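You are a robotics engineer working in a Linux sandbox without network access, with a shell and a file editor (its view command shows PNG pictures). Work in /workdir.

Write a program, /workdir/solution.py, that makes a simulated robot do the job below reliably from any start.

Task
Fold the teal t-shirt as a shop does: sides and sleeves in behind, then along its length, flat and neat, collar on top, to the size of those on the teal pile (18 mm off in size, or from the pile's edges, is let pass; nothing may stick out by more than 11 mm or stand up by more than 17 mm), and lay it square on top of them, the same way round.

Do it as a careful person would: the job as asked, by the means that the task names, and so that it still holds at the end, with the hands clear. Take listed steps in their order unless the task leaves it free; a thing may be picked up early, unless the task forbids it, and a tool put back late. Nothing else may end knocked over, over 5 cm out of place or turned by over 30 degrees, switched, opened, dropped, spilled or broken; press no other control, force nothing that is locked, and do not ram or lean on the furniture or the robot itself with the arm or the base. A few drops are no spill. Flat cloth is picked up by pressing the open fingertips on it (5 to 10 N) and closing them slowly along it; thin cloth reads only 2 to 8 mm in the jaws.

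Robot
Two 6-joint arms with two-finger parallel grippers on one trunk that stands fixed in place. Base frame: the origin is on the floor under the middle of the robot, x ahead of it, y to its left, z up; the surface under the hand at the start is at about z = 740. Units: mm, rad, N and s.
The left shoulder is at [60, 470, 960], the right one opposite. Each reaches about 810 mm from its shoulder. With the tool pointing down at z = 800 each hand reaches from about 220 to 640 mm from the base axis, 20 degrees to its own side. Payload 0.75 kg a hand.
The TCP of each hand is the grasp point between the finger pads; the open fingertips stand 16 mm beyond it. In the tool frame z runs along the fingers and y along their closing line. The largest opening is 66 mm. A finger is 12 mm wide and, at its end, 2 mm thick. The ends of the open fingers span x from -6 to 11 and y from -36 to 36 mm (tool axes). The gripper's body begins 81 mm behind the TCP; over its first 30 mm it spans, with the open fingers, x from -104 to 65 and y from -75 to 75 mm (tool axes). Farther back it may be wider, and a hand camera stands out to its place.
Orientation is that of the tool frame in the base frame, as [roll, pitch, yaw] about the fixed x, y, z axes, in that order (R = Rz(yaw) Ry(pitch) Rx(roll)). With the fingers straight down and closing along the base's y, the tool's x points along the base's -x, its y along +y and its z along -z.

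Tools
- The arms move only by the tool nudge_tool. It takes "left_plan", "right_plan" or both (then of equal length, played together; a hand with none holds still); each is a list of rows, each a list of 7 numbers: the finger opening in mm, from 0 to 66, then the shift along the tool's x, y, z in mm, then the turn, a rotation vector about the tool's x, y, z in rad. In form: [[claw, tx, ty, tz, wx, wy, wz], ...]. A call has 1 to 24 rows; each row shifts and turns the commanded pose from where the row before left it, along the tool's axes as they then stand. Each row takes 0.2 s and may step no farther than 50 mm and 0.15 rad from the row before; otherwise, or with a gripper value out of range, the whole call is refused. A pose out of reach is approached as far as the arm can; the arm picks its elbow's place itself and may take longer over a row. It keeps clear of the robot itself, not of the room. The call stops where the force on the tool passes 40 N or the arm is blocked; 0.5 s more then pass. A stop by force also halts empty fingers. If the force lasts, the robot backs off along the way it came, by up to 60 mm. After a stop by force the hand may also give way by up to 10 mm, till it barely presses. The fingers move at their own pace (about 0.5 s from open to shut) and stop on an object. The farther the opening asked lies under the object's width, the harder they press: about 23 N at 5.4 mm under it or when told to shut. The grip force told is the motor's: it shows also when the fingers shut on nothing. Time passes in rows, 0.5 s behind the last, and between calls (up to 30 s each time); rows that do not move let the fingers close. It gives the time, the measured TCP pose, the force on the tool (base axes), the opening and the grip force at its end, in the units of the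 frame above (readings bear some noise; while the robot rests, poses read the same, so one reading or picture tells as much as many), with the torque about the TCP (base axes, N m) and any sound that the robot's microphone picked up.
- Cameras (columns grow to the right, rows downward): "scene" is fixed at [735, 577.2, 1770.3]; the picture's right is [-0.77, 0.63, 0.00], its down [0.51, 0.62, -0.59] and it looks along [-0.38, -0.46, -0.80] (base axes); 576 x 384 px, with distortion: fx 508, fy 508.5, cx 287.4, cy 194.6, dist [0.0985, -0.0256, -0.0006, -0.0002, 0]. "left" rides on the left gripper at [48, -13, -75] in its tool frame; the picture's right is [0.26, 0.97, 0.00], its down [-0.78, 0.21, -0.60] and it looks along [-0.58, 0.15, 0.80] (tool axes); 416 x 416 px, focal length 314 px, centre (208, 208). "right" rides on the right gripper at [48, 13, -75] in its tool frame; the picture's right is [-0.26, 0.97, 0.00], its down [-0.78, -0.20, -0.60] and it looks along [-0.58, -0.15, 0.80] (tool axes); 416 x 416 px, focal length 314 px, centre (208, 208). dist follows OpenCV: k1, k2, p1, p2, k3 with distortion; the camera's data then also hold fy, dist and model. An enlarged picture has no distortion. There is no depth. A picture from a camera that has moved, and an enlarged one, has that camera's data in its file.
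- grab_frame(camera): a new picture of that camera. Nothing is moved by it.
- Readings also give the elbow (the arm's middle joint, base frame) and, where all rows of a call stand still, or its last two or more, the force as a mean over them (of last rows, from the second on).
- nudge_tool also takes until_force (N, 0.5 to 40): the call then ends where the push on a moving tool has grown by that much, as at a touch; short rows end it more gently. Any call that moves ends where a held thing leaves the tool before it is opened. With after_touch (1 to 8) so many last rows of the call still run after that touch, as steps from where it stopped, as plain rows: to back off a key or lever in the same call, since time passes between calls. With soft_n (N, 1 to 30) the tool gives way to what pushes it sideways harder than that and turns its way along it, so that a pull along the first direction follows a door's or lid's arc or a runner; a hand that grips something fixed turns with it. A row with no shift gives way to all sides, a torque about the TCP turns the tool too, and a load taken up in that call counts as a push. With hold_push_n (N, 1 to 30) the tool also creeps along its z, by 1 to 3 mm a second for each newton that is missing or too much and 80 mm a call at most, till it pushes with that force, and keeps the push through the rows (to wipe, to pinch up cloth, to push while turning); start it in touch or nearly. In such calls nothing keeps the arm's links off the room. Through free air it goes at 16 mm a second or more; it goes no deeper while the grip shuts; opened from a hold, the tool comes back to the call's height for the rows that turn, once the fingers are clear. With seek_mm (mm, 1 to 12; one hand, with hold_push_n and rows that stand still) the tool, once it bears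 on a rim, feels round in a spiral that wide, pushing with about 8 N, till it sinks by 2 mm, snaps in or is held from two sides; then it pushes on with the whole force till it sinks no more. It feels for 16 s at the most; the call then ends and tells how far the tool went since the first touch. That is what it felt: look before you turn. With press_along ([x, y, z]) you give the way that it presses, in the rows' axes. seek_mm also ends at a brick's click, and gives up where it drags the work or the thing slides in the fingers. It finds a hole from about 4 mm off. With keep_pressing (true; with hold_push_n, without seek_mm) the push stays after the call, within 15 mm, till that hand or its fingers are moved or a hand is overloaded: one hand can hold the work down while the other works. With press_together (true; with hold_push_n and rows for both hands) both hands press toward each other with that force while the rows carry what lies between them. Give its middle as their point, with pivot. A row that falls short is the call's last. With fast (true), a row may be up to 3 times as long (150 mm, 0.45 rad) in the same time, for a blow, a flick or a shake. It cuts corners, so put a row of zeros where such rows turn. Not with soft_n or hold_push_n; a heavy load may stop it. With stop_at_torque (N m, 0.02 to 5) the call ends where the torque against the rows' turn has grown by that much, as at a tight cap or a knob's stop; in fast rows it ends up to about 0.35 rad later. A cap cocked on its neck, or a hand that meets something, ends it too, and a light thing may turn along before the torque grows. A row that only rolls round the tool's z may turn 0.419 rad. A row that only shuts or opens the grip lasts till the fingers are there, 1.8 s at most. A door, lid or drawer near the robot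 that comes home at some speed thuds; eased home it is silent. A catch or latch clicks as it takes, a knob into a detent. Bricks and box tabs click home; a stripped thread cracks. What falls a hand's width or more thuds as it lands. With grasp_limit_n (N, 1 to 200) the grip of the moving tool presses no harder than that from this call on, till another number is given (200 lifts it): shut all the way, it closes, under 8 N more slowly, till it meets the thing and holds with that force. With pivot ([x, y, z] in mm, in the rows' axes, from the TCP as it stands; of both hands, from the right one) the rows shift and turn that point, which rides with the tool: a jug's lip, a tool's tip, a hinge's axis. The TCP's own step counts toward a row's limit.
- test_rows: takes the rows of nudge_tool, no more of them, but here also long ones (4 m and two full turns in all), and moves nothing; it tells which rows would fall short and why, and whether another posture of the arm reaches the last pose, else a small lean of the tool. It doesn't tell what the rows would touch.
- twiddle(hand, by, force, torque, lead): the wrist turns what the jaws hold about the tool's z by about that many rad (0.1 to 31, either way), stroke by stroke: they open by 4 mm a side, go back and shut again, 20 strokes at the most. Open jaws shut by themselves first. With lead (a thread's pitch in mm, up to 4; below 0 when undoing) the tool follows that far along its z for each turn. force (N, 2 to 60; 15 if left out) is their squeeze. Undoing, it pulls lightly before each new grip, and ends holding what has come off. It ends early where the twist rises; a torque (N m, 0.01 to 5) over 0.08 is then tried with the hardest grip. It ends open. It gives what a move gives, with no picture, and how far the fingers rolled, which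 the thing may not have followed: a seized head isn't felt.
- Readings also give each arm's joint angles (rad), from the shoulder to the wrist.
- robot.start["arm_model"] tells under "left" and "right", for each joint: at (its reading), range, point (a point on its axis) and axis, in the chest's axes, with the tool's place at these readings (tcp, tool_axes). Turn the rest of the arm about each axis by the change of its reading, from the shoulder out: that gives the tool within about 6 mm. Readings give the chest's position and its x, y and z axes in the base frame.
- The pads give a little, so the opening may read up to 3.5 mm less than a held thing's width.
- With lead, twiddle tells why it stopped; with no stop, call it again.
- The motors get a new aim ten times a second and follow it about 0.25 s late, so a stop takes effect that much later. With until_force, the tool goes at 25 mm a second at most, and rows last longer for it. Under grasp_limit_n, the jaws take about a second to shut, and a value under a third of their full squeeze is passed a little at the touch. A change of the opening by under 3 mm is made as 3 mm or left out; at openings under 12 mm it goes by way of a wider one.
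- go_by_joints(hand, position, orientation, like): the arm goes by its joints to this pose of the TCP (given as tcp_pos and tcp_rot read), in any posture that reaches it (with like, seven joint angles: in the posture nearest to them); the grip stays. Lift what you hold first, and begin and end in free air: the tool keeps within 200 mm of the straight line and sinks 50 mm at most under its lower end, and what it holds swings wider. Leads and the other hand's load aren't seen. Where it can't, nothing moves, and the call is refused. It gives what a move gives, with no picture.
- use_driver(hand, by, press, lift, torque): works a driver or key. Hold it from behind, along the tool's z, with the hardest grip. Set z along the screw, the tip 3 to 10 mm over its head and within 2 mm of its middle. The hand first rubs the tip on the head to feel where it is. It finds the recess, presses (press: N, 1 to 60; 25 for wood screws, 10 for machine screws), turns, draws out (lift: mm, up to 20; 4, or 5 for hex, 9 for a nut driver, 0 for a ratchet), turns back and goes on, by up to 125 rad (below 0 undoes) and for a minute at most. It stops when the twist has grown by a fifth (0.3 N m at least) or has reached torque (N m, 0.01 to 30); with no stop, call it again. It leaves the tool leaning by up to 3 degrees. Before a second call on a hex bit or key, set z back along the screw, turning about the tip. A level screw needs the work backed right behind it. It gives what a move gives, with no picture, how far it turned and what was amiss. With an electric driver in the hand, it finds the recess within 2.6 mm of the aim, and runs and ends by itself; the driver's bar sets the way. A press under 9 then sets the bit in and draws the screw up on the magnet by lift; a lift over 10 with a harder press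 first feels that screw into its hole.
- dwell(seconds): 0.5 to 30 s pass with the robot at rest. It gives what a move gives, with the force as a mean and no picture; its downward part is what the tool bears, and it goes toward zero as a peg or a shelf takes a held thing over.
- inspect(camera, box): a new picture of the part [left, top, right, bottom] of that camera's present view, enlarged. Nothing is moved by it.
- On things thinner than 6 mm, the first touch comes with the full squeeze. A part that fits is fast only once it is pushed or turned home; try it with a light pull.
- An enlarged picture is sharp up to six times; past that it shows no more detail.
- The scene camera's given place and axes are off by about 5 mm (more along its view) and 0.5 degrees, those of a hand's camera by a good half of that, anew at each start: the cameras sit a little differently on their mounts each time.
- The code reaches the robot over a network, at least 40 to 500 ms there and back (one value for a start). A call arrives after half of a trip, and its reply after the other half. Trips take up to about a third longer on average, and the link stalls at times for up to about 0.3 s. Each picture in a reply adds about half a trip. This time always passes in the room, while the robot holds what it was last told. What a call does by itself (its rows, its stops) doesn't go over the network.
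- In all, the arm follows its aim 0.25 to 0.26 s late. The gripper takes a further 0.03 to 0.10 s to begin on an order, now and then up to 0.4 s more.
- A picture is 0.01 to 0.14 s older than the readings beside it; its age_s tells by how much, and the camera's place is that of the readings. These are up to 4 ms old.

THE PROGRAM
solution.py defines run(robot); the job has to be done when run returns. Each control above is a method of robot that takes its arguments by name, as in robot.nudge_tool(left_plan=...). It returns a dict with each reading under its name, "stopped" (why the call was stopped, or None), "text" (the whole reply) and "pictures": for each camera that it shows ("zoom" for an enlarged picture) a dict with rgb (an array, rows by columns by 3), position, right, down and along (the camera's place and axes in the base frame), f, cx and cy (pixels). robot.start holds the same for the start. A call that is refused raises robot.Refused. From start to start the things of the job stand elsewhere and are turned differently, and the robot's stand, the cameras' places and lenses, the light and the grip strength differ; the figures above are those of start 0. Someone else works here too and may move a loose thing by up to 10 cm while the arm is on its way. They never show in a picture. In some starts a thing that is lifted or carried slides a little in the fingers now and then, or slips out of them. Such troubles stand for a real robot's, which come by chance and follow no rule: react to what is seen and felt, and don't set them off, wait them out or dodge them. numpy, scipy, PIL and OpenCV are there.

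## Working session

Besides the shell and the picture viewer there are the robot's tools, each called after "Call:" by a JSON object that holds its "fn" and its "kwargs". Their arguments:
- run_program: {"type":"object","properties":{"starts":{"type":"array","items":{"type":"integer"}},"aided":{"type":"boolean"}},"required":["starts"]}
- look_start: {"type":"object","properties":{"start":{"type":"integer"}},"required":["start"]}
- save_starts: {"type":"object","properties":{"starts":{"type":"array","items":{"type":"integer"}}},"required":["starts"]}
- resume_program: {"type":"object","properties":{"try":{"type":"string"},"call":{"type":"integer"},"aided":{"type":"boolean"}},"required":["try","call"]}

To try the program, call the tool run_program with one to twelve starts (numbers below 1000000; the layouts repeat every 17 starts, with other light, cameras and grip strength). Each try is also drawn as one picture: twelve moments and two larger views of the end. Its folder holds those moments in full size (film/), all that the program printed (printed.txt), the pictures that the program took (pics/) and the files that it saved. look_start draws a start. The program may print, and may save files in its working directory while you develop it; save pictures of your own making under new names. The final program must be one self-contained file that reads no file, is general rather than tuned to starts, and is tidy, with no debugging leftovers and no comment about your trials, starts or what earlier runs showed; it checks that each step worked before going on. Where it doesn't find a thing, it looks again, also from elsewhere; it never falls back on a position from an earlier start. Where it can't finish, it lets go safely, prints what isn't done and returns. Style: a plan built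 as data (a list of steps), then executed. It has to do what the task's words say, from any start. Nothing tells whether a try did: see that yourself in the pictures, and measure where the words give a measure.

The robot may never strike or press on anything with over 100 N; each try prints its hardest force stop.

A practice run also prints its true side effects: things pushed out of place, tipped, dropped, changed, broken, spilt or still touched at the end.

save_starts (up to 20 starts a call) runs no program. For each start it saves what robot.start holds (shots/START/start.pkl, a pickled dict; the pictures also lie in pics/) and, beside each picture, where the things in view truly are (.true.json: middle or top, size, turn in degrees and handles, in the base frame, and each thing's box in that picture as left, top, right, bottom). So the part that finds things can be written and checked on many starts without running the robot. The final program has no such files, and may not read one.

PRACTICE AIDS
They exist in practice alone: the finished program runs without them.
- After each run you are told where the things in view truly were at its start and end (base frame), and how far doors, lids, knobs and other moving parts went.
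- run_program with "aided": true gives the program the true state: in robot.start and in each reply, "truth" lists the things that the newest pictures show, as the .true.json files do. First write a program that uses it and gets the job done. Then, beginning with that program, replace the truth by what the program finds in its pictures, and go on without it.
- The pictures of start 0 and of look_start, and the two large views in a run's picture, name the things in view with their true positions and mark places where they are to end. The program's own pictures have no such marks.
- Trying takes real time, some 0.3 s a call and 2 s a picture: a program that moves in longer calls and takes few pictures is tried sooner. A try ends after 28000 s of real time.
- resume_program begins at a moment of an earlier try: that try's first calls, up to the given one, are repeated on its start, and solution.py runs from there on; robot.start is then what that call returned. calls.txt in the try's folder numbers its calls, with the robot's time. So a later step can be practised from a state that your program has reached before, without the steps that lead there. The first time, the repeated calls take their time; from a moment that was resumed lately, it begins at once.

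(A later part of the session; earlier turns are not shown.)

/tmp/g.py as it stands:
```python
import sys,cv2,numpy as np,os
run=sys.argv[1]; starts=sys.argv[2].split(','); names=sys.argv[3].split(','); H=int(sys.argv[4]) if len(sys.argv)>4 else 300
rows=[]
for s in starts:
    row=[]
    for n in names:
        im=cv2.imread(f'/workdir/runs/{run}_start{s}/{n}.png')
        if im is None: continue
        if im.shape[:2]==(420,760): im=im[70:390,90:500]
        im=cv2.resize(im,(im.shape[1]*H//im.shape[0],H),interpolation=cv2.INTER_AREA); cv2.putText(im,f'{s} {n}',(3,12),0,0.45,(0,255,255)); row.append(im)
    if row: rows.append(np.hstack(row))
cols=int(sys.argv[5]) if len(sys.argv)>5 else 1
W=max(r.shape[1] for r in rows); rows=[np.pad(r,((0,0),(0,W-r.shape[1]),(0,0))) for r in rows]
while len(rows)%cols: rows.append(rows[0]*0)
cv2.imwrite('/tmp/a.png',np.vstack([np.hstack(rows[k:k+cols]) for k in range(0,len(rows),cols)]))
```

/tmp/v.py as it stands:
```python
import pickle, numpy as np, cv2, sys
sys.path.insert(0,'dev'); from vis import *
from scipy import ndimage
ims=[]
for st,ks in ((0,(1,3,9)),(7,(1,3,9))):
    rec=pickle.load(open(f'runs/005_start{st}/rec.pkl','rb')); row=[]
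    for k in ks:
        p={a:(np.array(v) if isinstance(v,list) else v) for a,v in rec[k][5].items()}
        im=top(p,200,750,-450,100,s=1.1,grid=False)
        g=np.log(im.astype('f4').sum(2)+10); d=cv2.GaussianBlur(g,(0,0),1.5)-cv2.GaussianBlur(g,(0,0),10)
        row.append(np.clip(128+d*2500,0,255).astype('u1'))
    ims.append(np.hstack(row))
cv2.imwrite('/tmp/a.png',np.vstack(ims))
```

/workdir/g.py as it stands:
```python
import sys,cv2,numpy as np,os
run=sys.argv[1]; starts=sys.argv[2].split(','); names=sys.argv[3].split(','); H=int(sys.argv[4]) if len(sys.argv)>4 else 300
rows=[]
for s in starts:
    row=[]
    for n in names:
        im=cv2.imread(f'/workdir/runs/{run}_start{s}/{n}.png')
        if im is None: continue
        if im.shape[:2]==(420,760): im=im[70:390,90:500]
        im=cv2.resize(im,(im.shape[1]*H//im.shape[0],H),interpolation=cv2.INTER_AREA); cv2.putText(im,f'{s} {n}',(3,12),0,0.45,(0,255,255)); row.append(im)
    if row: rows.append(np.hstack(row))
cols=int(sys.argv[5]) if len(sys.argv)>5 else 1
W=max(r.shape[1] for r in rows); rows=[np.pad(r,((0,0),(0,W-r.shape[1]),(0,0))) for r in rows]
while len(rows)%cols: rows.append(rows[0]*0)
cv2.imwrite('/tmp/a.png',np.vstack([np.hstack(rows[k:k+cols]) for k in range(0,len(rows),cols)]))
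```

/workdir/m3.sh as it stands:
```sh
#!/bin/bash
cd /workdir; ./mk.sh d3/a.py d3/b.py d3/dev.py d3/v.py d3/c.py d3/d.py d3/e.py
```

View /tmp/a.png

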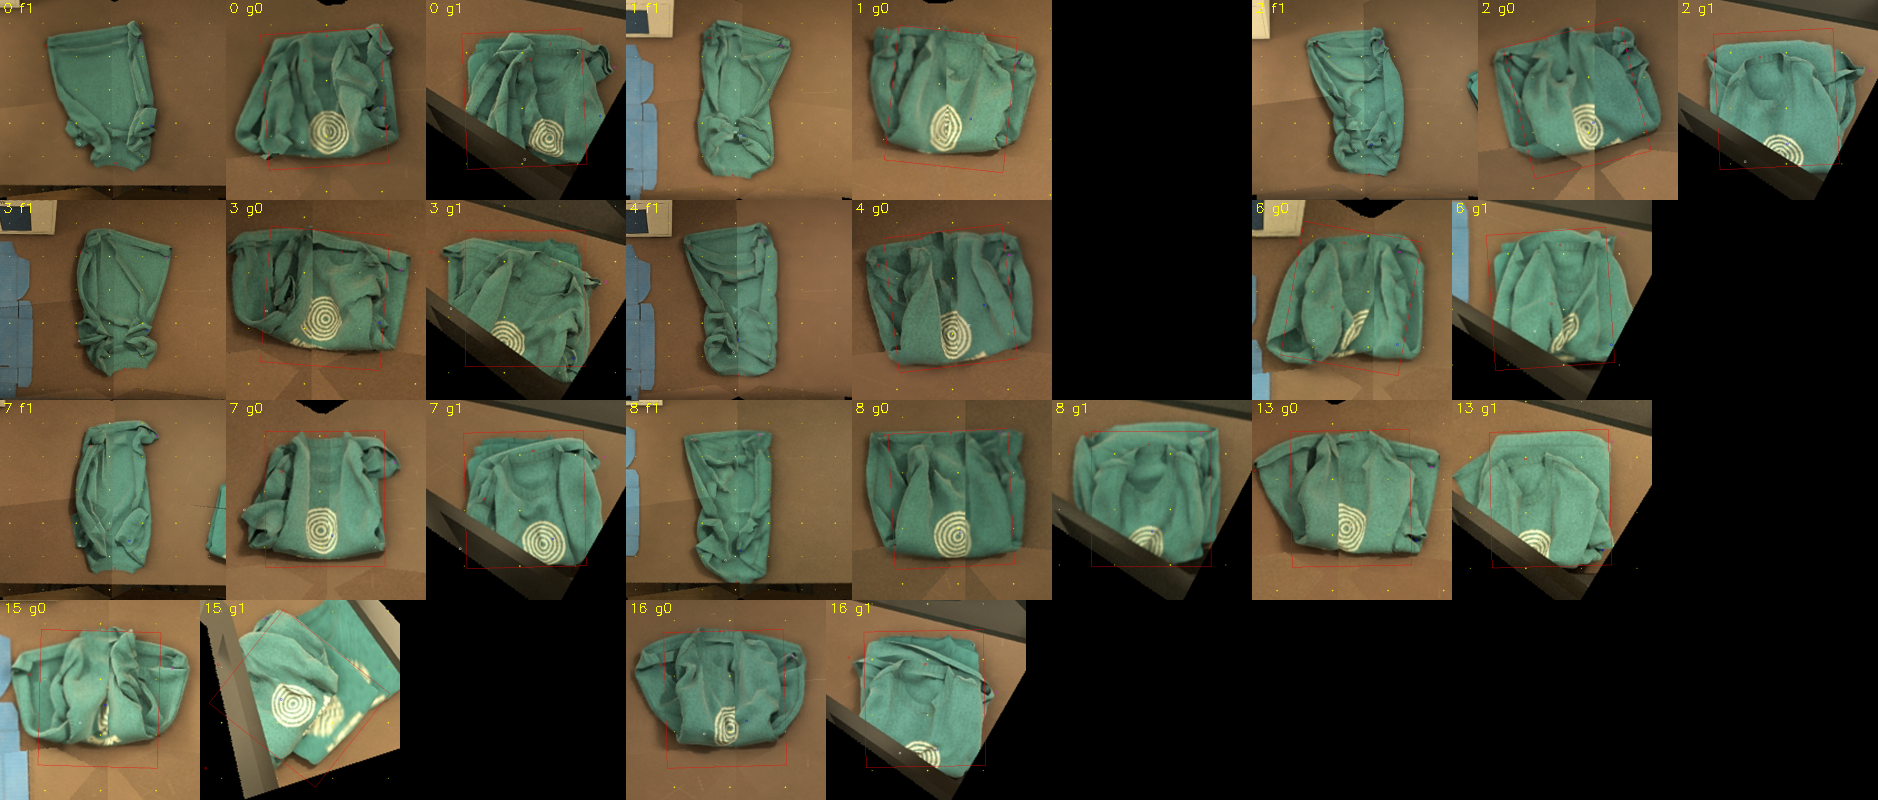

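```bash
cd /workdir; python3 g.py 014 0,1,3,4,5,6,7,9,11,13,15,16 f1,g0,h0 210 3 2>/dev/null; for s in 0 1 3 4 5 6 7 9 11 13 15 16; do grep -m1 layout runs/014_start$s/log.txt | cut -c1-400; done
```

```text
layout 0 {'y0': 0, 'sleeves': 450, 'hw': 32.0, 'hd': 17, 'hemlow': 6, 'W': 216, 'sw': 30.0, 'end': 11, 'X': 295, 'Y': 50, 'low': 9, 'rel': ((0.35, 14), (0.0, 36), (0.35, 14)), 'chest': 240, 'lw': 34.0, 'inset': 28, 'peel': 150, 'pile': False, 'px': 390, 'py': -392, 'plow': 15}
layout 1 {'y0': 0, 'sleeves': 450, 'hw': 32.0, 'hd': 17, 'hemlow': -3, 'W': 216, 'sw': 30.0, 'end': 11, 'X': 295, 'Y': 105, 'low': 9, 'rel': ((0.0, 36), (0.35, 36), (0.35, 14)), 'chest': 240, 'lw': 34.0, 'inset': 16, 'peel': 0, 'pile': True, 'px': 390, 'py': -392, 'plow': 15}
layout 3 {'y0': 0, 'sleeves': 450, 'hw': 32.0, 'hd': 17, 'hemlow': 6, 'W': 216, 'sw': 30.0, 'end': 11, 'X': 295, 'Y': 50, 'low': 9, 'rel': ((0.35, 36), (0.0, 0), (0.0, 36)), 'chest': 240, 'lw': 46.0, 'inset': 16, 'peel': 150, 'pile': False, 'px': 390, 'py': -392, 'plow': 15}
layout 4 {'y0': 0, 'sleeves': 450, 'hw': 32.0, 'hd': 17, 'hemlow': -3, 'W': 216, 'sw': 30.0, 'end': 18, 'X': 295, 'Y': 125, 'low': 9, 'rel': ((0.0, 0), (0.35, 14), (0.0, 36)), 'chest': 240, 'lw': 46.0, 'inset': 28, 'peel': 150, 'pile': True, 'px': 390, 'py': -392, 'plow': 15}
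layout 5 {'y0': -25, 'sleeves': 450, 'hw': 32.0, 'hd': 17, 'hemlow': 6, 'W': 216, 'sw': 30.0, 'end': 18, 'X': 295, 'Y': 50, 'low': 14, 'rel': ((0.35, 14), (0.35, 36), (0.35, 36)), 'chest': 240, 'lw': 34.0, 'inset': 16, 'peel': 0, 'pile': False, 'px': 390, 'py': -392, 'plow': 15}
layout 6 {'y0': -25, 'sleeves': 450, 'hw': 32.0, 'hd': 17, 'hemlow': -3, 'W': 216, 'sw': 30.0, 'end': 18, 'X': 295, 'Y': 105, 'low': 14, 'rel': ((0.0, 36), (0.0, 0), (0.35, 36)), 'chest': 240, 'lw': 34.0, 'inset': 16, 'peel': 150, 'pile': True, 'px': 390, 'py': -392, 'plow': 15}
layout 7 {'y0': 15, 'sleeves': 450, 'hw': 32.0, 'hd': 17, 'hemlow': 6, 'W': 216, 'sw': 38.0, 'end': 11, 'X': 295, 'Y': 50, 'low': 14, 'rel': ((0.35, 36), (0.35, 14), (0.35, 14)), 'chest': 240, 'lw': 46.0, 'inset': 28, 'peel': 150, 'pile': False, 'px': 390, 'py': -392, 'plow': 22}
layout 9 {'y0': 0, 'sleeves': 450, 'hw': 32.0, 'hd': 17, 'hemlow': -3, 'W': 216, 'sw': 38.0, 'end': 11, 'X': 295, 'Y': 125, 'low': 14, 'rel': ((0.0, 0), (0.0, 36), (0.35, 14)), 'chest': 240, 'lw': 46.0, 'inset': 16, 'peel': 0, 'pile': True, 'px': 390, 'py': -392, 'plow': 22}
layout 11 {'y0': 25, 'sleeves': 450, 'hw': 32.0, 'hd': 17, 'hemlow': 6, 'W': 216, 'sw': 38.0, 'end': 11, 'X': 295, 'Y': 50, 'low': 9, 'rel': ((0.35, 14), (0.0, 0), (0.0, 36)), 'chest': 240, 'lw': 34.0, 'inset': 16, 'peel': 150, 'pile': False, 'px': 390, 'py': -392, 'plow': 22}
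layout 13 {'y0': 0, 'sleeves': 450, 'hw': 32.0, 'hd': 17, 'hemlow': -3, 'W': 216, 'sw': 38.0, 'end': 18, 'X': 295, 'Y': 105, 'low': 9, 'rel': ((0.0, 36), (0.35, 14), (0.0, 36)), 'chest': 240, 'lw': 34.0, 'inset': 28, 'peel': 150, 'pile': True, 'px': 390, 'py': -392, 'plow': 22}
layout 15 {'y0': -40, 'sleeves': 450, 'hw': 32.0, 'hd': 17, 'hemlow': 6, 'W': 216, 'sw': 38.0, 'end': 18, 'X': 295, 'Y': 50, 'low': 9, 'rel': ((0.35, 36), (0.0, 36), (0.35, 36)), 'chest': 240, 'lw': 46.0, 'inset': 16, 'peel': 0, 'pile': False, 'px': 390, 'py': -392, 'plow': 22}
layout 16 {'y0': 0, 'sleeves': 450, 'hw': 32.0, 'hd': 17, 'hemlow': -3, 'W': 216, 'sw': 38.0, 'end': 18, 'X': 295, 'Y': 125, 'low': 9, 'rel': ((0.0, 0), (0.35, 36), (0.35, 36)), 'chest': 240, 'lw': 46.0, 'inset': 16, 'peel': 150, 'pile': True, 'px': 390, 'py': -392, 'plow': 22}
```

View /tmp/a.png

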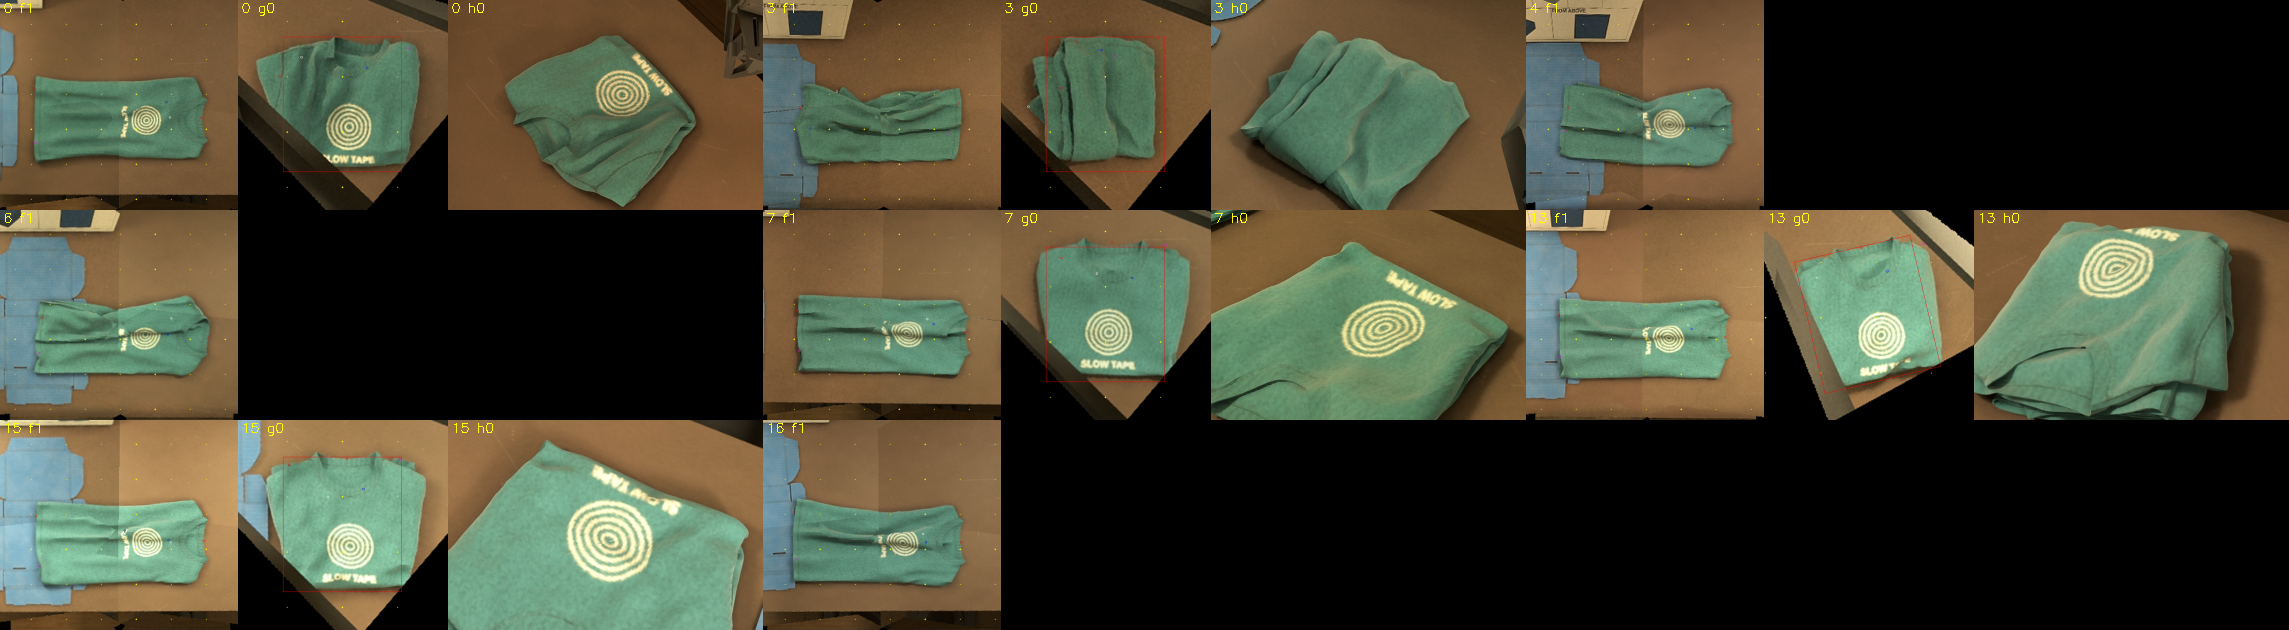

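```bash
cd /workdir/d3; cat m3.sh; wc -l *.py; cat a.py
```

```text
   208 a.py
   240 b.py
   173 c.py
    93 d.py
    66 dev.py
   421 e.py
  1205 sol018.py
     4 v.py
  2410 total
"""Folds the teal t-shirt as a shop does and lays it on the teal pile.

The hands spread the shirt face up, tuck each side in behind, and fold the strip along its length as they lay it
on the pile. The pile lies beyond the left hand's reach, so the right hand slides it near and back again.
"""
import numpy as np
import cv2
from scipy import ndimage, optimize
from scipy.spatial.transform import Rotation


class Trouble(Exception):
    """A step did not have its effect."""


def expect(condition, otherwise):
    if not condition:
        raise Trouble(otherwise)


# ---------------------------------------------------------------- the arms' geometry

HANDS = ('left', 'right')
SIDE = {'left': 1, 'right': -1}
OTHER = {'left': 'right', 'right': 'left'}
UP = np.array([0., 0., 1.])
TABLE, TRUNK_FRONT, TRUNK_TOP = 740., 172., 830.
SHOULDER = {'left': np.array([60., 470., 960.]), 'right': np.array([60., -470., 960.])}
UPPER_ARM, FOREARM, WRIST, BEND = 305.85, 300., 199.7, 0.196
LIMITS = np.array([[-2.95, 2.95], [-1.7, 1.2], [0.55, 3.], [-2.3, 2.3], [0.15, 2.1], [-2.9, 2.9]])
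FINGERTIP, OPEN = 16., 66.
GRIPPER_BODY = np.array([[x, s * y, z] for x, y, z in ((-104, 35, -81), (70, 35, -70), (20, 70, -81), (-20, 70, -81))
                         for s in (1, -1)], float)
CAMERA = {'left': (np.array([48., -13., -75.]), np.array([[.26, .97, 0.], [-.78, .21, -.6], [-.58, .15, .8]]).T),
          'right': (np.array([48., 13., -75.]), np.array([[-.26, .97, 0.], [-.78, -.2, -.6], [-.58, -.15, .8]]).T)}


def unit(v):
    v = np.asarray(v, float)
    return v / max(np.linalg.norm(v), 1e-9)


def way(angle):
    return np.array([np.cos(angle), np.sin(angle)])


def angle_of(v):
    return float(np.arctan2(v[1], v[0]))


def across(v):
    return np.array([-v[1], v[0]])


def wrap(angle):
    return (angle + np.pi) % (2 * np.pi) - np.pi


def spin(v, angle):
    c, s = np.cos(angle), np.sin(angle)
    return np.stack([v[..., 0] * c - v[..., 1] * s, v[..., 0] * s + v[..., 1] * c], -1)


def turn(vector):
    return Rotation.from_rotvec(vector).as_matrix()


def at(xy, height):
    return np.array([xy[0], xy[1], TABLE + height])


def azimuth(hand, p):
    return angle_of(np.asarray(p[:2]) - SHOULDER[hand][:2])


def pose(p, lean=(0., 0.), yaw=0.):
    """A tool pose as six numbers: its place, the way its fingers lean from straight down, and its yaw."""
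    return np.array([*p, *lean, yaw], float)


def shift(xy=(0., 0.), rise=0.):
    return pose([*xy, rise])


def axes(q):
    return turn([q[4], -q[3], 0.]) @ turn([0., 0., q[5]]) @ np.diag([-1., 1., -1.])


def fingertips(q):
    return q[:3] + FINGERTIP * axes(q)[:, 2]


def pose_of(hand, p, rot):
    z = rot[:, 2]
    lean = unit(z[:2]) * np.arccos(np.clip(-z[2], -1, 1))
    y = turn([lean[1], -lean[0], 0.]).T @ rot[:, 1]
    ahead = azimuth(hand, p - WRIST * z)
    return pose(p, lean, ahead + wrap(angle_of(y) - np.pi / 2 - ahead))


def joints(hand, q):
    """The arm's joint angles at a pose, or None beyond its reach."""
    rot = axes(q)
    w = q[:3] - rot[:, 2] * WRIST - SHOULDER[hand]
    d = np.linalg.norm(w)
    if not 60 < d < UPPER_ARM + FOREARM - 0.5:
        return None
    rise = np.arctan2(w[2], np.hypot(w[0], w[1]))
    upper = rise + np.arccos((UPPER_ARM ** 2 + d * d - FOREARM ** 2) / (2 * UPPER_ARM * d))
    fore = rise - np.arccos((FOREARM ** 2 + d * d - UPPER_ARM ** 2) / (2 * FOREARM * d))
    m = (turn([0., 0., angle_of(w)]) @ turn([0., -fore, 0.])).T @ rot @ np.array([[0, 0, -1.], [0, 1, 0], [1, 0, 0]])
    wrist = np.arctan2(m[1, 0], -m[2, 0]), np.arccos(np.clip(m[0, 0], -1, 1)), np.arctan2(m[0, 1], m[0, 2])
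    return np.array([angle_of(w), np.pi / 2 - upper - BEND, upper + BEND - fore, *wrist])


def tool_at(shoulder, j):
    """The TCP's place and axes at these joint angles; takes one posture or many."""
    base, upper, fore = j[..., 0], j[..., 1] + BEND, j[..., 1] + j[..., 2] - np.pi / 2
    out = UPPER_ARM * np.sin(upper) + FOREARM * np.cos(fore)
    wrist = np.stack([out * np.cos(base), out * np.sin(base), UPPER_ARM * np.cos(upper) - FOREARM * np.sin(fore)], -1)
    rot = (Rotation.from_euler('ZY', np.stack([base, fore], -1)) * Rotation.from_euler('XYX', j[..., 3:])).as_matrix()
    rot = rot @ np.array([[0, 0, 1.], [0, 1, 0], [-1, 0, 0]])
    return shoulder + wrist + WRIST * rot[..., 2], rot


def with_offsets(hand, q, offsets):
    """The pose that the tool has if the joints stand off by these angles."""
    j = joints(hand, q)
    if j is None:
        return q
    moved = pose_of(hand, *tool_at(SHOULDER[hand], j + offsets))
    moved[5] = q[5] + wrap(moved[5] - q[5])
    return moved


def reaches(hand, q):
    """Whether the arm gets to a pose within its joints' ranges and with the gripper clear of the trunk."""
    j, body = joints(hand, q), q[:3] + GRIPPER_BODY @ axes(q).T
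    room = np.hypot(np.maximum(body[:, 0] - TRUNK_FRONT, 0), np.maximum(body[:, 2] - TRUNK_TOP, 0)).min()
    return j is not None and (LIMITS[:, 0] < j).all() and (j < LIMITS[:, 1]).all() and room > 12


def leaning_out(hand, xy, posed):
    """The first pose that the arm reaches as the lean that is added to it grows outward."""
    outward = way(azimuth(hand, xy))
    for extra in np.arange(0., 2.2, 0.02):
        q = posed(extra * outward)
        j = joints(hand, q)
        if j is not None and j[1] < LIMITS[1, 1] and j[2] > LIMITS[2, 0] and j[4] < LIMITS[4, 1]:
            return q
    return posed(0. * outward)


def within_reach(hand, q):
    return leaning_out(hand, q, lambda extra: pose(q[:3], q[3:5] + extra, q[5]))


def tipped(xy, height, yaw, lean):
    """The pose with the fingertips at this place."""
    q = pose(at(xy, height), lean, yaw)
    return q - pose(FINGERTIP * axes(q)[:, 2])


def fingers_at(hand, xy, height, yaw, lean=(0., 0.)):
    """The pose with the fingertips at this place, leaning outward as far as the arm needs."""
    return leaning_out(hand, xy, lambda extra: tipped(xy, height, yaw, lean + extra))


def aloft(hand, p, yaw=None):
    """An easy pose for the hand at a place in free air."""
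    ahead = azimuth(hand, p)
    return pose(p, 0.4 * way(ahead), ahead if yaw is None else yaw)


def parked(hand):
    return aloft(hand, [360, SIDE[hand] * 330, 1060])


def looking(hand, eye, target, down=None):
    """The pose that puts a hand's camera at eye, looking at a place on the table, the picture's bottom toward down."""
    eye = np.asarray(eye, float)
    along = unit(at(target, 0) - eye)
    down = np.append(way(SIDE[hand] * np.pi / 2 if down is None else down), 0.)
    down = unit(down - along * (down @ along))
    u, _, v = np.linalg.svd(CAMERA[hand][1])
    rot = np.column_stack([np.cross(down, along), down, along]) @ (u @ v).T
    return pose_of(hand, eye - rot @ CAMERA[hand][0], rot)


def looking_down(hand, xy):
    """The pose with the camera straight over a place, which then shows between the fingers."""
    ahead = azimuth(hand, xy)
    return looking(hand, [*xy, 1270.], xy + 135 * way(ahead), ahead + np.pi)


def pinch_pose(hand, xy, yaws, height=0., least_lean=0., most_turn=1.3):
    """Level fingertips at xy, as near to one of the yaws and as upright as reach allows; None if there is no such pose."""
    ahead = azimuth(hand, xy)
    for off in (o for o in (0, .1, -.1, .2, -.2, .3, -.3, .45, -.45, .6, -.6, .9, -.9, 1.2, -1.2) if abs(o) <= most_turn):
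        for tilt in np.arange(least_lean, 0.9, 0.05):
            for yaw in (ahead + wrap(y + off - ahead) for y in yaws):
                for lean in (tilt, -tilt) if tilt < 0.56 and not least_lean else (tilt,):
                    q = tipped(xy, height, yaw, lean * way(yaw))
                    if reaches(hand, q + shift(rise=60)) and reaches(hand, q + shift(rise=-15)):
                        return q
    return None

cat: m3.sh: No such file or directory
```

```bash
cd /workdir/d3; cat c.py; cat v.py dev.py
```

```text
# ---------------------------------------------------------------- moving

CLOSING = (1, 1, 1, 0.7, 0.35, 0)
STRIDE = np.array([50, 50, 50, 0.22, 0.22, 0.1])


def twist(a, b):
    return 20 * Rotation.from_matrix(axes(a).T @ axes(a + (b - a) / 20)).magnitude()


def apart(a, b):
    return np.linalg.norm((a - b)[:3]) + 200 * Rotation.from_matrix(axes(a).T @ axes(b)).magnitude()


def rows_needed(legs, step, angle):
    return 1 + int(max(max(np.linalg.norm((b - a)[:3]) / step, twist(a, b) / angle) for a, b in legs.values()))


def path(*stations):
    """Turns a list of poses for both hands into a list for each hand."""
    return {h: [station[h] for station in stations] for h in stations[0]}


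class Arms:
    """Moves the hands along true poses in the base frame, and looks through their cameras."""

    def __init__(self, robot):
        self.robot, self.reading, self.calibration = robot, robot.start, Calibration()
        self.command = {h: self.read(h) for h in HANDS}
        self.gap = dict.fromkeys(HANDS, OPEN)

    def read(self, hand):
        rot = Rotation.from_euler('xyz', self.reading[hand + '_tcp_rot']).as_matrix()
        return pose_of(hand, np.array(self.reading[hand + '_tcp_pos'], float), rot)

    def where(self, hand):
        return with_offsets(hand, self.read(hand), self.calibration.offsets(hand))

    def aim(self, hand, rise=0.):
        return with_offsets(hand, self.command[hand], self.calibration.offsets(hand)) + shift(rise=rise)

    def command_for(self, hand, q):
        return with_offsets(hand, within_reach(hand, q), -self.calibration.offsets(hand))

    def holds(self, hand, least=0.5):
        return self.gap[hand] == 0 and least < self.reading[hand + '_finger_gap'] < 22

    def view(self, hand):
        view = View(hand, self.robot.grab_frame(camera=hand)['pictures'][hand], self.read(hand))
        self.calibration.correct([view])
        lag = (self.read(hand) - self.command[hand])[:3]
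        self.command[hand][:3] += lag - np.clip(lag, -10, 10)
        keep_view(view)  # DEV
        return view

    def look(self, **poses):
        self.move(gaps=dict.fromkeys(poses, OPEN), **poses)
        return [self.view(h) for h in poses]

    def play(self, tracks, **options):
        """Plays equally long lists of (commanded pose, gap), one for each hand named."""
        count, done, short = len(next(iter(tracks.values()))), 0, 0
        while done < count:
            size, plans = min(24, count - done), {}
            for hand, track in tracks.items():
                before, rows = self.command[hand], []
                for q, gap in track[done:done + size]:
                    rot = axes(before)
                    rows.append([float(v) for v in (gap, *(rot.T @ (q - before)[:3]),
                                                    *Rotation.from_matrix(rot.T @ axes(q)).as_rotvec())])
                    before = q
                plans[hand + '_plan'] = rows
            self.reading = self.robot.nudge_tool(**plans, **options)
            off = [max(apart(self.read(h), track[done + k][0]) for h, track in tracks.items()) for k in range(size)]
            last = size - 1 if off[-1] < 60 else int(np.argmin(off))
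            for hand, track in tracks.items():
                self.command[hand], self.gap[hand] = track[done + last][0].copy(), track[done + last][1]
            note_move(self, tracks, off[-1])  # DEV
            short += off[-1] >= 60
            if self.reading['stopped'] or short > 2:
                self.command.update({h: self.read(h) for h in tracks})
                raise Trouble(self.reading['stopped'] or 'a hand fell short of its aim')
            done += last + 1

    def move(self, step=45., gaps=None, rest=0, **paths):
        """Takes the hands together through lists of poses; the fingers go to gaps as they set off."""
        gaps = {h: (gaps or {}).get(h, self.gap[h]) for h in paths}
        paths = {h: [self.aim(h)] + list(np.atleast_2d(p)) for h, p in paths.items()}
        tracks = {h: [(self.command[h], gaps[h])] for h in paths}
        for leg in range(len(next(iter(paths.values()))) - 1):
            ends = {h: (p[leg], p[leg + 1]) for h, p in paths.items()}
            count = rows_needed(ends, step, 0.125)
            for k in range(1, count + 1):
                pairs = {h: (tracks[h][-1][0], self.command_for(h, a + (b - a) * k / count)) for h, (a, b) in ends.items()}
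                parts = rows_needed(pairs, 49, 0.142)
                for hand, (a, b) in pairs.items():
                    tracks[hand] += [(a + (b - a) * i / parts, gaps[hand]) for i in range(1, parts + 1)]
        self.play({h: track[1:] + track[-1:] * rest for h, track in tracks.items()})

    def carry(self, step=45., rest=0, **paths):
        """A move in which the hands that are shut must keep their cloth."""
        self.move(step, rest=rest, **paths)
        expect(all(self.holds(h) for h in HANDS if self.gap[h] == 0), 'the cloth slipped out of a hand')

    def lags(self, **goals):
        """What the soft joints leave between the hands and their goals."""
        return {h: pose(np.clip((self.aim(h) - self.where(h))[:3], -30, 30)) for h in goals}

    def settle(self, **goals):
        self.move(**{h: goals[h] + lag for h, lag in self.lags(**goals).items()})

    def pinch(self, width, push, **poses):
        """Presses the open fingertips on the cloth under the poses and closes them along it."""
        wanted = poses  # DEV
        poses = {h: q - shift(3.5 * way(azimuth(h, q)) + 5.5 * q[3:5]) for h, q in poses.items()}
        self.move(gaps=dict.fromkeys(poses, width), **{h: [q + shift(rise=75), q + shift(rise=18)] for h, q in poses.items()})
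        goals = {h: self.command[h] + pose((q - self.where(h))[:3]) + shift(rise=3) for h, q in poses.items()}
        down = unit(sum(axes(goal).T @ -UP for goal in goals.values()))
        try:
            self.play({h: [(goal, width * share) for share in CLOSING] for h, goal in goals.items()},
                      hold_push_n=push, press_along=[float(v) for v in down])
            shut = all(self.reading[h + '_finger_gap'] < 22 for h in poses)
        except Trouble:
            shut = False
        if not shut:
            log('   RECLOSE')  # DEV
            self.play({h: [(self.command[h] - shift(rise=8), 0.)] * 3 for h in poses})
        for hand in poses:
            self.command[hand][2] = self.read(hand)[2] - 10
            log('   pinch miss', hand, (fingertips(self.where(hand)) - fingertips(wanted[hand])).round(1), 'gap', self.reading[hand + '_finger_gap'])  # DEV

    def grasp(self, width, poses, deeper, push=7., least=1.5):
        """Pinches, and again a little deeper with each hand that has got too little."""
        for _ in range(3):
            self.pinch(width, push, **poses)
            poses = {h: q + shift(deeper[h]) for h, q in poses.items() if not self.holds(h, least)}
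            if not poses:
                return
        expect(all(self.holds(h) for h in poses), 'the fingers did not get the cloth')

    def release(self, hands, gap, wipe=(0., 0.), rise=130.):
        """Opens the fingers while they wipe that way, then lifts them off the cloth."""
        try:
            ends = {h: self.command_for(h, self.aim(h) + shift(wipe)) - self.command[h] for h in hands}
            self.play({h: [(self.command[h] + np.clip(ends[h], -STRIDE, STRIDE) * gone, gap * share)
                           for gone, share in ((.25, .35), (.6, .7), (.9, 1), (1, 1))] for h in hands})
        except Trouble as trouble:
            print('while letting go:', trouble)
        self.move(gaps=dict.fromkeys(hands, gap), **{h: [self.aim(h, 40), self.aim(h, rise)] for h in hands})


class Pair:
    """Both hands with cloth between them, placed as one; the heading is the way from the right hand to the left."""

    def __init__(self, arms):
        self.start = {h: arms.where(h) for h in HANDS}
        left, right = (fingertips(self.start[h])[:2] for h in HANDS)
        self.middle, self.span = (left + right) / 2, np.linalg.norm(left - right)
        self.heading = np.pi / 2 + wrap(angle_of(left - right) - np.pi / 2)
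        log('PAIR', self.middle.round(1), round(self.span, 1), round(self.heading, 3))  # DEV

    def __call__(self, middle, heading, height, forward=0., inward=(0., 0.), keep=0., slack=0.):
        """The fingers lean forward and inward by so much, and keep this share of the slant that they pinched with."""
        line, poses = way(heading), {}
        for (hand, side), toward in zip(SIDE.items(), inward):
            start = self.start[hand]
            square = np.pi * np.round((start[5] - self.heading) / np.pi)
            yaw = heading + square + keep * (start[5] - self.heading - square)
            lean = -forward * across(line) - side * toward * line + keep * spin(start[3:5], heading - self.heading)
            poses[hand] = fingers_at(hand, middle + side * line * (self.span - slack) / 2, height, yaw, lean)
        return poses


ORDER=[0,1,2,4,5,6,7,9,11,13,15,16]
def variant(n):
    return dict(pushh=7.,pushlean=.45,sw=40.,halves=((103,103),(100,107))[n//2%2],wipe1=(14,22)[n//6],short=(3,9)[n//3%2],apex=142,lean2=(0.,-.25)[n%2],wipe2=(24,12)[n%2],
      two=n%2==1,px=(395,412)[n%2],pa=(.2,.3)[n%2],lw=(48.,56.)[n//4%2],inset=(46,38,54)[n%3],lpush=9.,slack=1,sym=(1.,0.)[n//2%3==2],peel=120,hang=(222,236)[n//6],flean=.35,plow=(17,24)[n//2%2],lgap=44.,lwipe=20,chest=243)
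import pickle
V={}; KEPT_VIEWS=[]; COUNT={}
def log(*a):
    with open('log.txt','a') as f:
        with np.printoptions(suppress=True,linewidth=250): print(*a,file=f)
def cell_of(xy): return (np.asarray(xy,float)-CORNER)/CELL
CENTRES=[(481,137),(368,-62),(354,35),(353,-45),(352,-45),(439,-117),(393,-25),(523,88),(456,96),(423,118),(534,77),(432,64),(552,118),(475,42),(473,42),(490,-160),(544,92)]
def layout(t): return int(np.argmin(np.linalg.norm(np.array(CENTRES)-t['centre'][:2],axis=1)))
def note_move(s,tracks,off):
    r=s.reading
    with np.printoptions(suppress=True,linewidth=250):
        log(' t',r['time_s'],r['stopped'] or '','SHORT' if off>=60 else '',*[f"| {h[0]} {s.where(h)[:3].round(0)} {s.where(h)[3:].round(2)} err {(s.read(h)-s.command[h])[:3].round(0)} F {r[h+'_ft_force']} gap {r[h+'_finger_gap']}" for h in tracks])
def keep_view(v):
    KEPT_VIEWS.append(v)
    with open('views.pkl','ab') as f: pickle.dump({k:x for k,x in v.__dict__.items() if k not in ('colours','clear')},f)
    log('  view',len(KEPT_VIEWS)-1,v.hand)
def shirt_of(r):
    for t in r.get('truth') or []:
        if t['name']=='teal t-shirt': return t
def tell(robot,cams=('right','left','scene')):
    if 'truth' not in robot.start: return
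    for c in cams:
        r=robot.grab_frame(camera=c); t=shirt_of(r)
        for u in r.get('truth') or []:
            if u['name']=='folded teal t-shirt': log('  SLAB',u['centre'],u['yaw'])
        if t: log('  TRUTH',{k:t[k] for k in t if k not in ('name','box','handles')}); return t
def draw(views,name=None,height=0.,pts=(),polys=(),box=None,zoom=1):
    out=np.zeros(MAP_SHAPE+(3,),'u1'); W=np.zeros(MAP_SHAPE)
    for v in views:
        seen=v.from_above(height)[3]; w=seen/(np.linalg.norm(MAP-v.eye[:2],axis=2)+0.35*(v.eye[2]-TABLE))
        im=cv2.remap(np.ascontiguousarray(v.rgb),v.pixels(MAP,height),None,cv2.INTER_LINEAR); b=w>W; out[b]=im[b]; W[b]=w[b]
    out=cv2.resize(out,None,fx=zoom,fy=zoom,interpolation=cv2.INTER_CUBIC)
    c=lambda p:tuple(int(round((t+.5)*zoom-.5)) for t in cell_of(p[:2])[::-1])
    for x in range(200,900,100):
        for y in range(-800,600,100): cv2.circle(out,c((x,y)),1 if y and x!=400 else 2,(255,255,0),-1)
    for k,p in enumerate(pts): cv2.circle(out,c(p),3,[(255,0,0),(255,0,255),(0,0,255),(255,255,255)][k%4],1)
    for k,P in enumerate(polys): cv2.polylines(out,[np.array([c(p) for p in P],'i4')],True,[(255,0,0),(255,0,255),(0,0,255)][k%3],1)
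    if box is not None:
        (i0,j0),(i1,j1)=(np.clip(cell_of(b),0,None).astype(int)*zoom for b in (box[:2],box[2:])); out=out[i0:i1,j0:j1]
    out=np.ascontiguousarray(out[::-1,::-1])
    if name: cv2.imwrite(name,out[...,::-1])
    return out
def numbered(name):
    COUNT[name]=COUNT.get(name,-1)+1; return name+('_%d'%COUNT[name] if COUNT[name] else '')
def record(job,views,name,middle=0.):
    t=tell(job.arms.robot,(views[-1].hand,)) if name!='m2' else None
    draw(views,numbered(name)+'.png',zoom=2,box=np.array([170,-340+middle,770,340+middle]),pts=[np.array(c[:2]) for c in t['own_corners']+[t['neck']]] if t else [])
def outline_at(p): return [p[:2]+spin(np.array(k)*[122,107.5],p[2]) for k in ((1,1),(1,-1),(-1,-1),(-1,1))]
def record_pile(job,views,size):
    log('PILE',job.pile.round(2),size.round()); tell(job.arms.robot,('right',))
    draw(views,numbered('p')+'.png',52 if job.on_pile else 36,zoom=2,box=np.array([*(job.pile[:2]-190),*(job.pile[:2]+190)]),polys=[outline_at(job.pile)])
def zoom(robot,name,p,half=(85,70)):
    c=robot.start['pictures']['scene']
    d=np.asarray(p,float)-c['position']; x,y=np.array([d@c['right'],d@c['down']])/(d@c['along'])*c['f']+[c['cx'],c['cy']]
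    x,y=np.clip(x,half[0],575-half[0]),np.clip(y,half[1],383-half[1]); r=robot.inspect(camera='scene',box=[int(x-half[0]),int(y-half[1]),int(x+half[0]),int(y+half[1])])
    cv2.imwrite(numbered(name)+'.png',r['pictures']['zoom']['rgb'][...,::-1]); t=shirt_of(r)
    if t: log('  TRUTH',name,{k:t[k] for k in t if k not in ('name','box','handles')})
def record_packet(job,views,place,top,name):
    draw(views,numbered(name)+'.png',top+14,zoom=3,box=np.array([*(place[:2]-180),*(place[:2]+180)]),polys=[outline_at(place)])
    s=min(Map(views,top+12).pieces(),key=lambda p:np.linalg.norm(p.middle-place[:2])); u=way(place[2]); e=s.emblem()
    log('PACKET',name,place.round(2),'len',s.span(place[:2],u).round(),'edges',*s.edges(place[:2],u,np.arange(-90,91,30)).round(),'emblem',None if e is None else spin(e-place[:2],-place[2]).round())
    zoom(job.arms.robot,name+'z',at(place[:2],top+20),(70,58))
def finish(job):
    log('HOME',job.home,job.pile); tell(job.arms.robot)
def choose_variant(robot):
    L=layout(shirt_of(robot.start)); V.update(variant(ORDER.index(L) if L in ORDER else 0)); log('layout',L,V)
```

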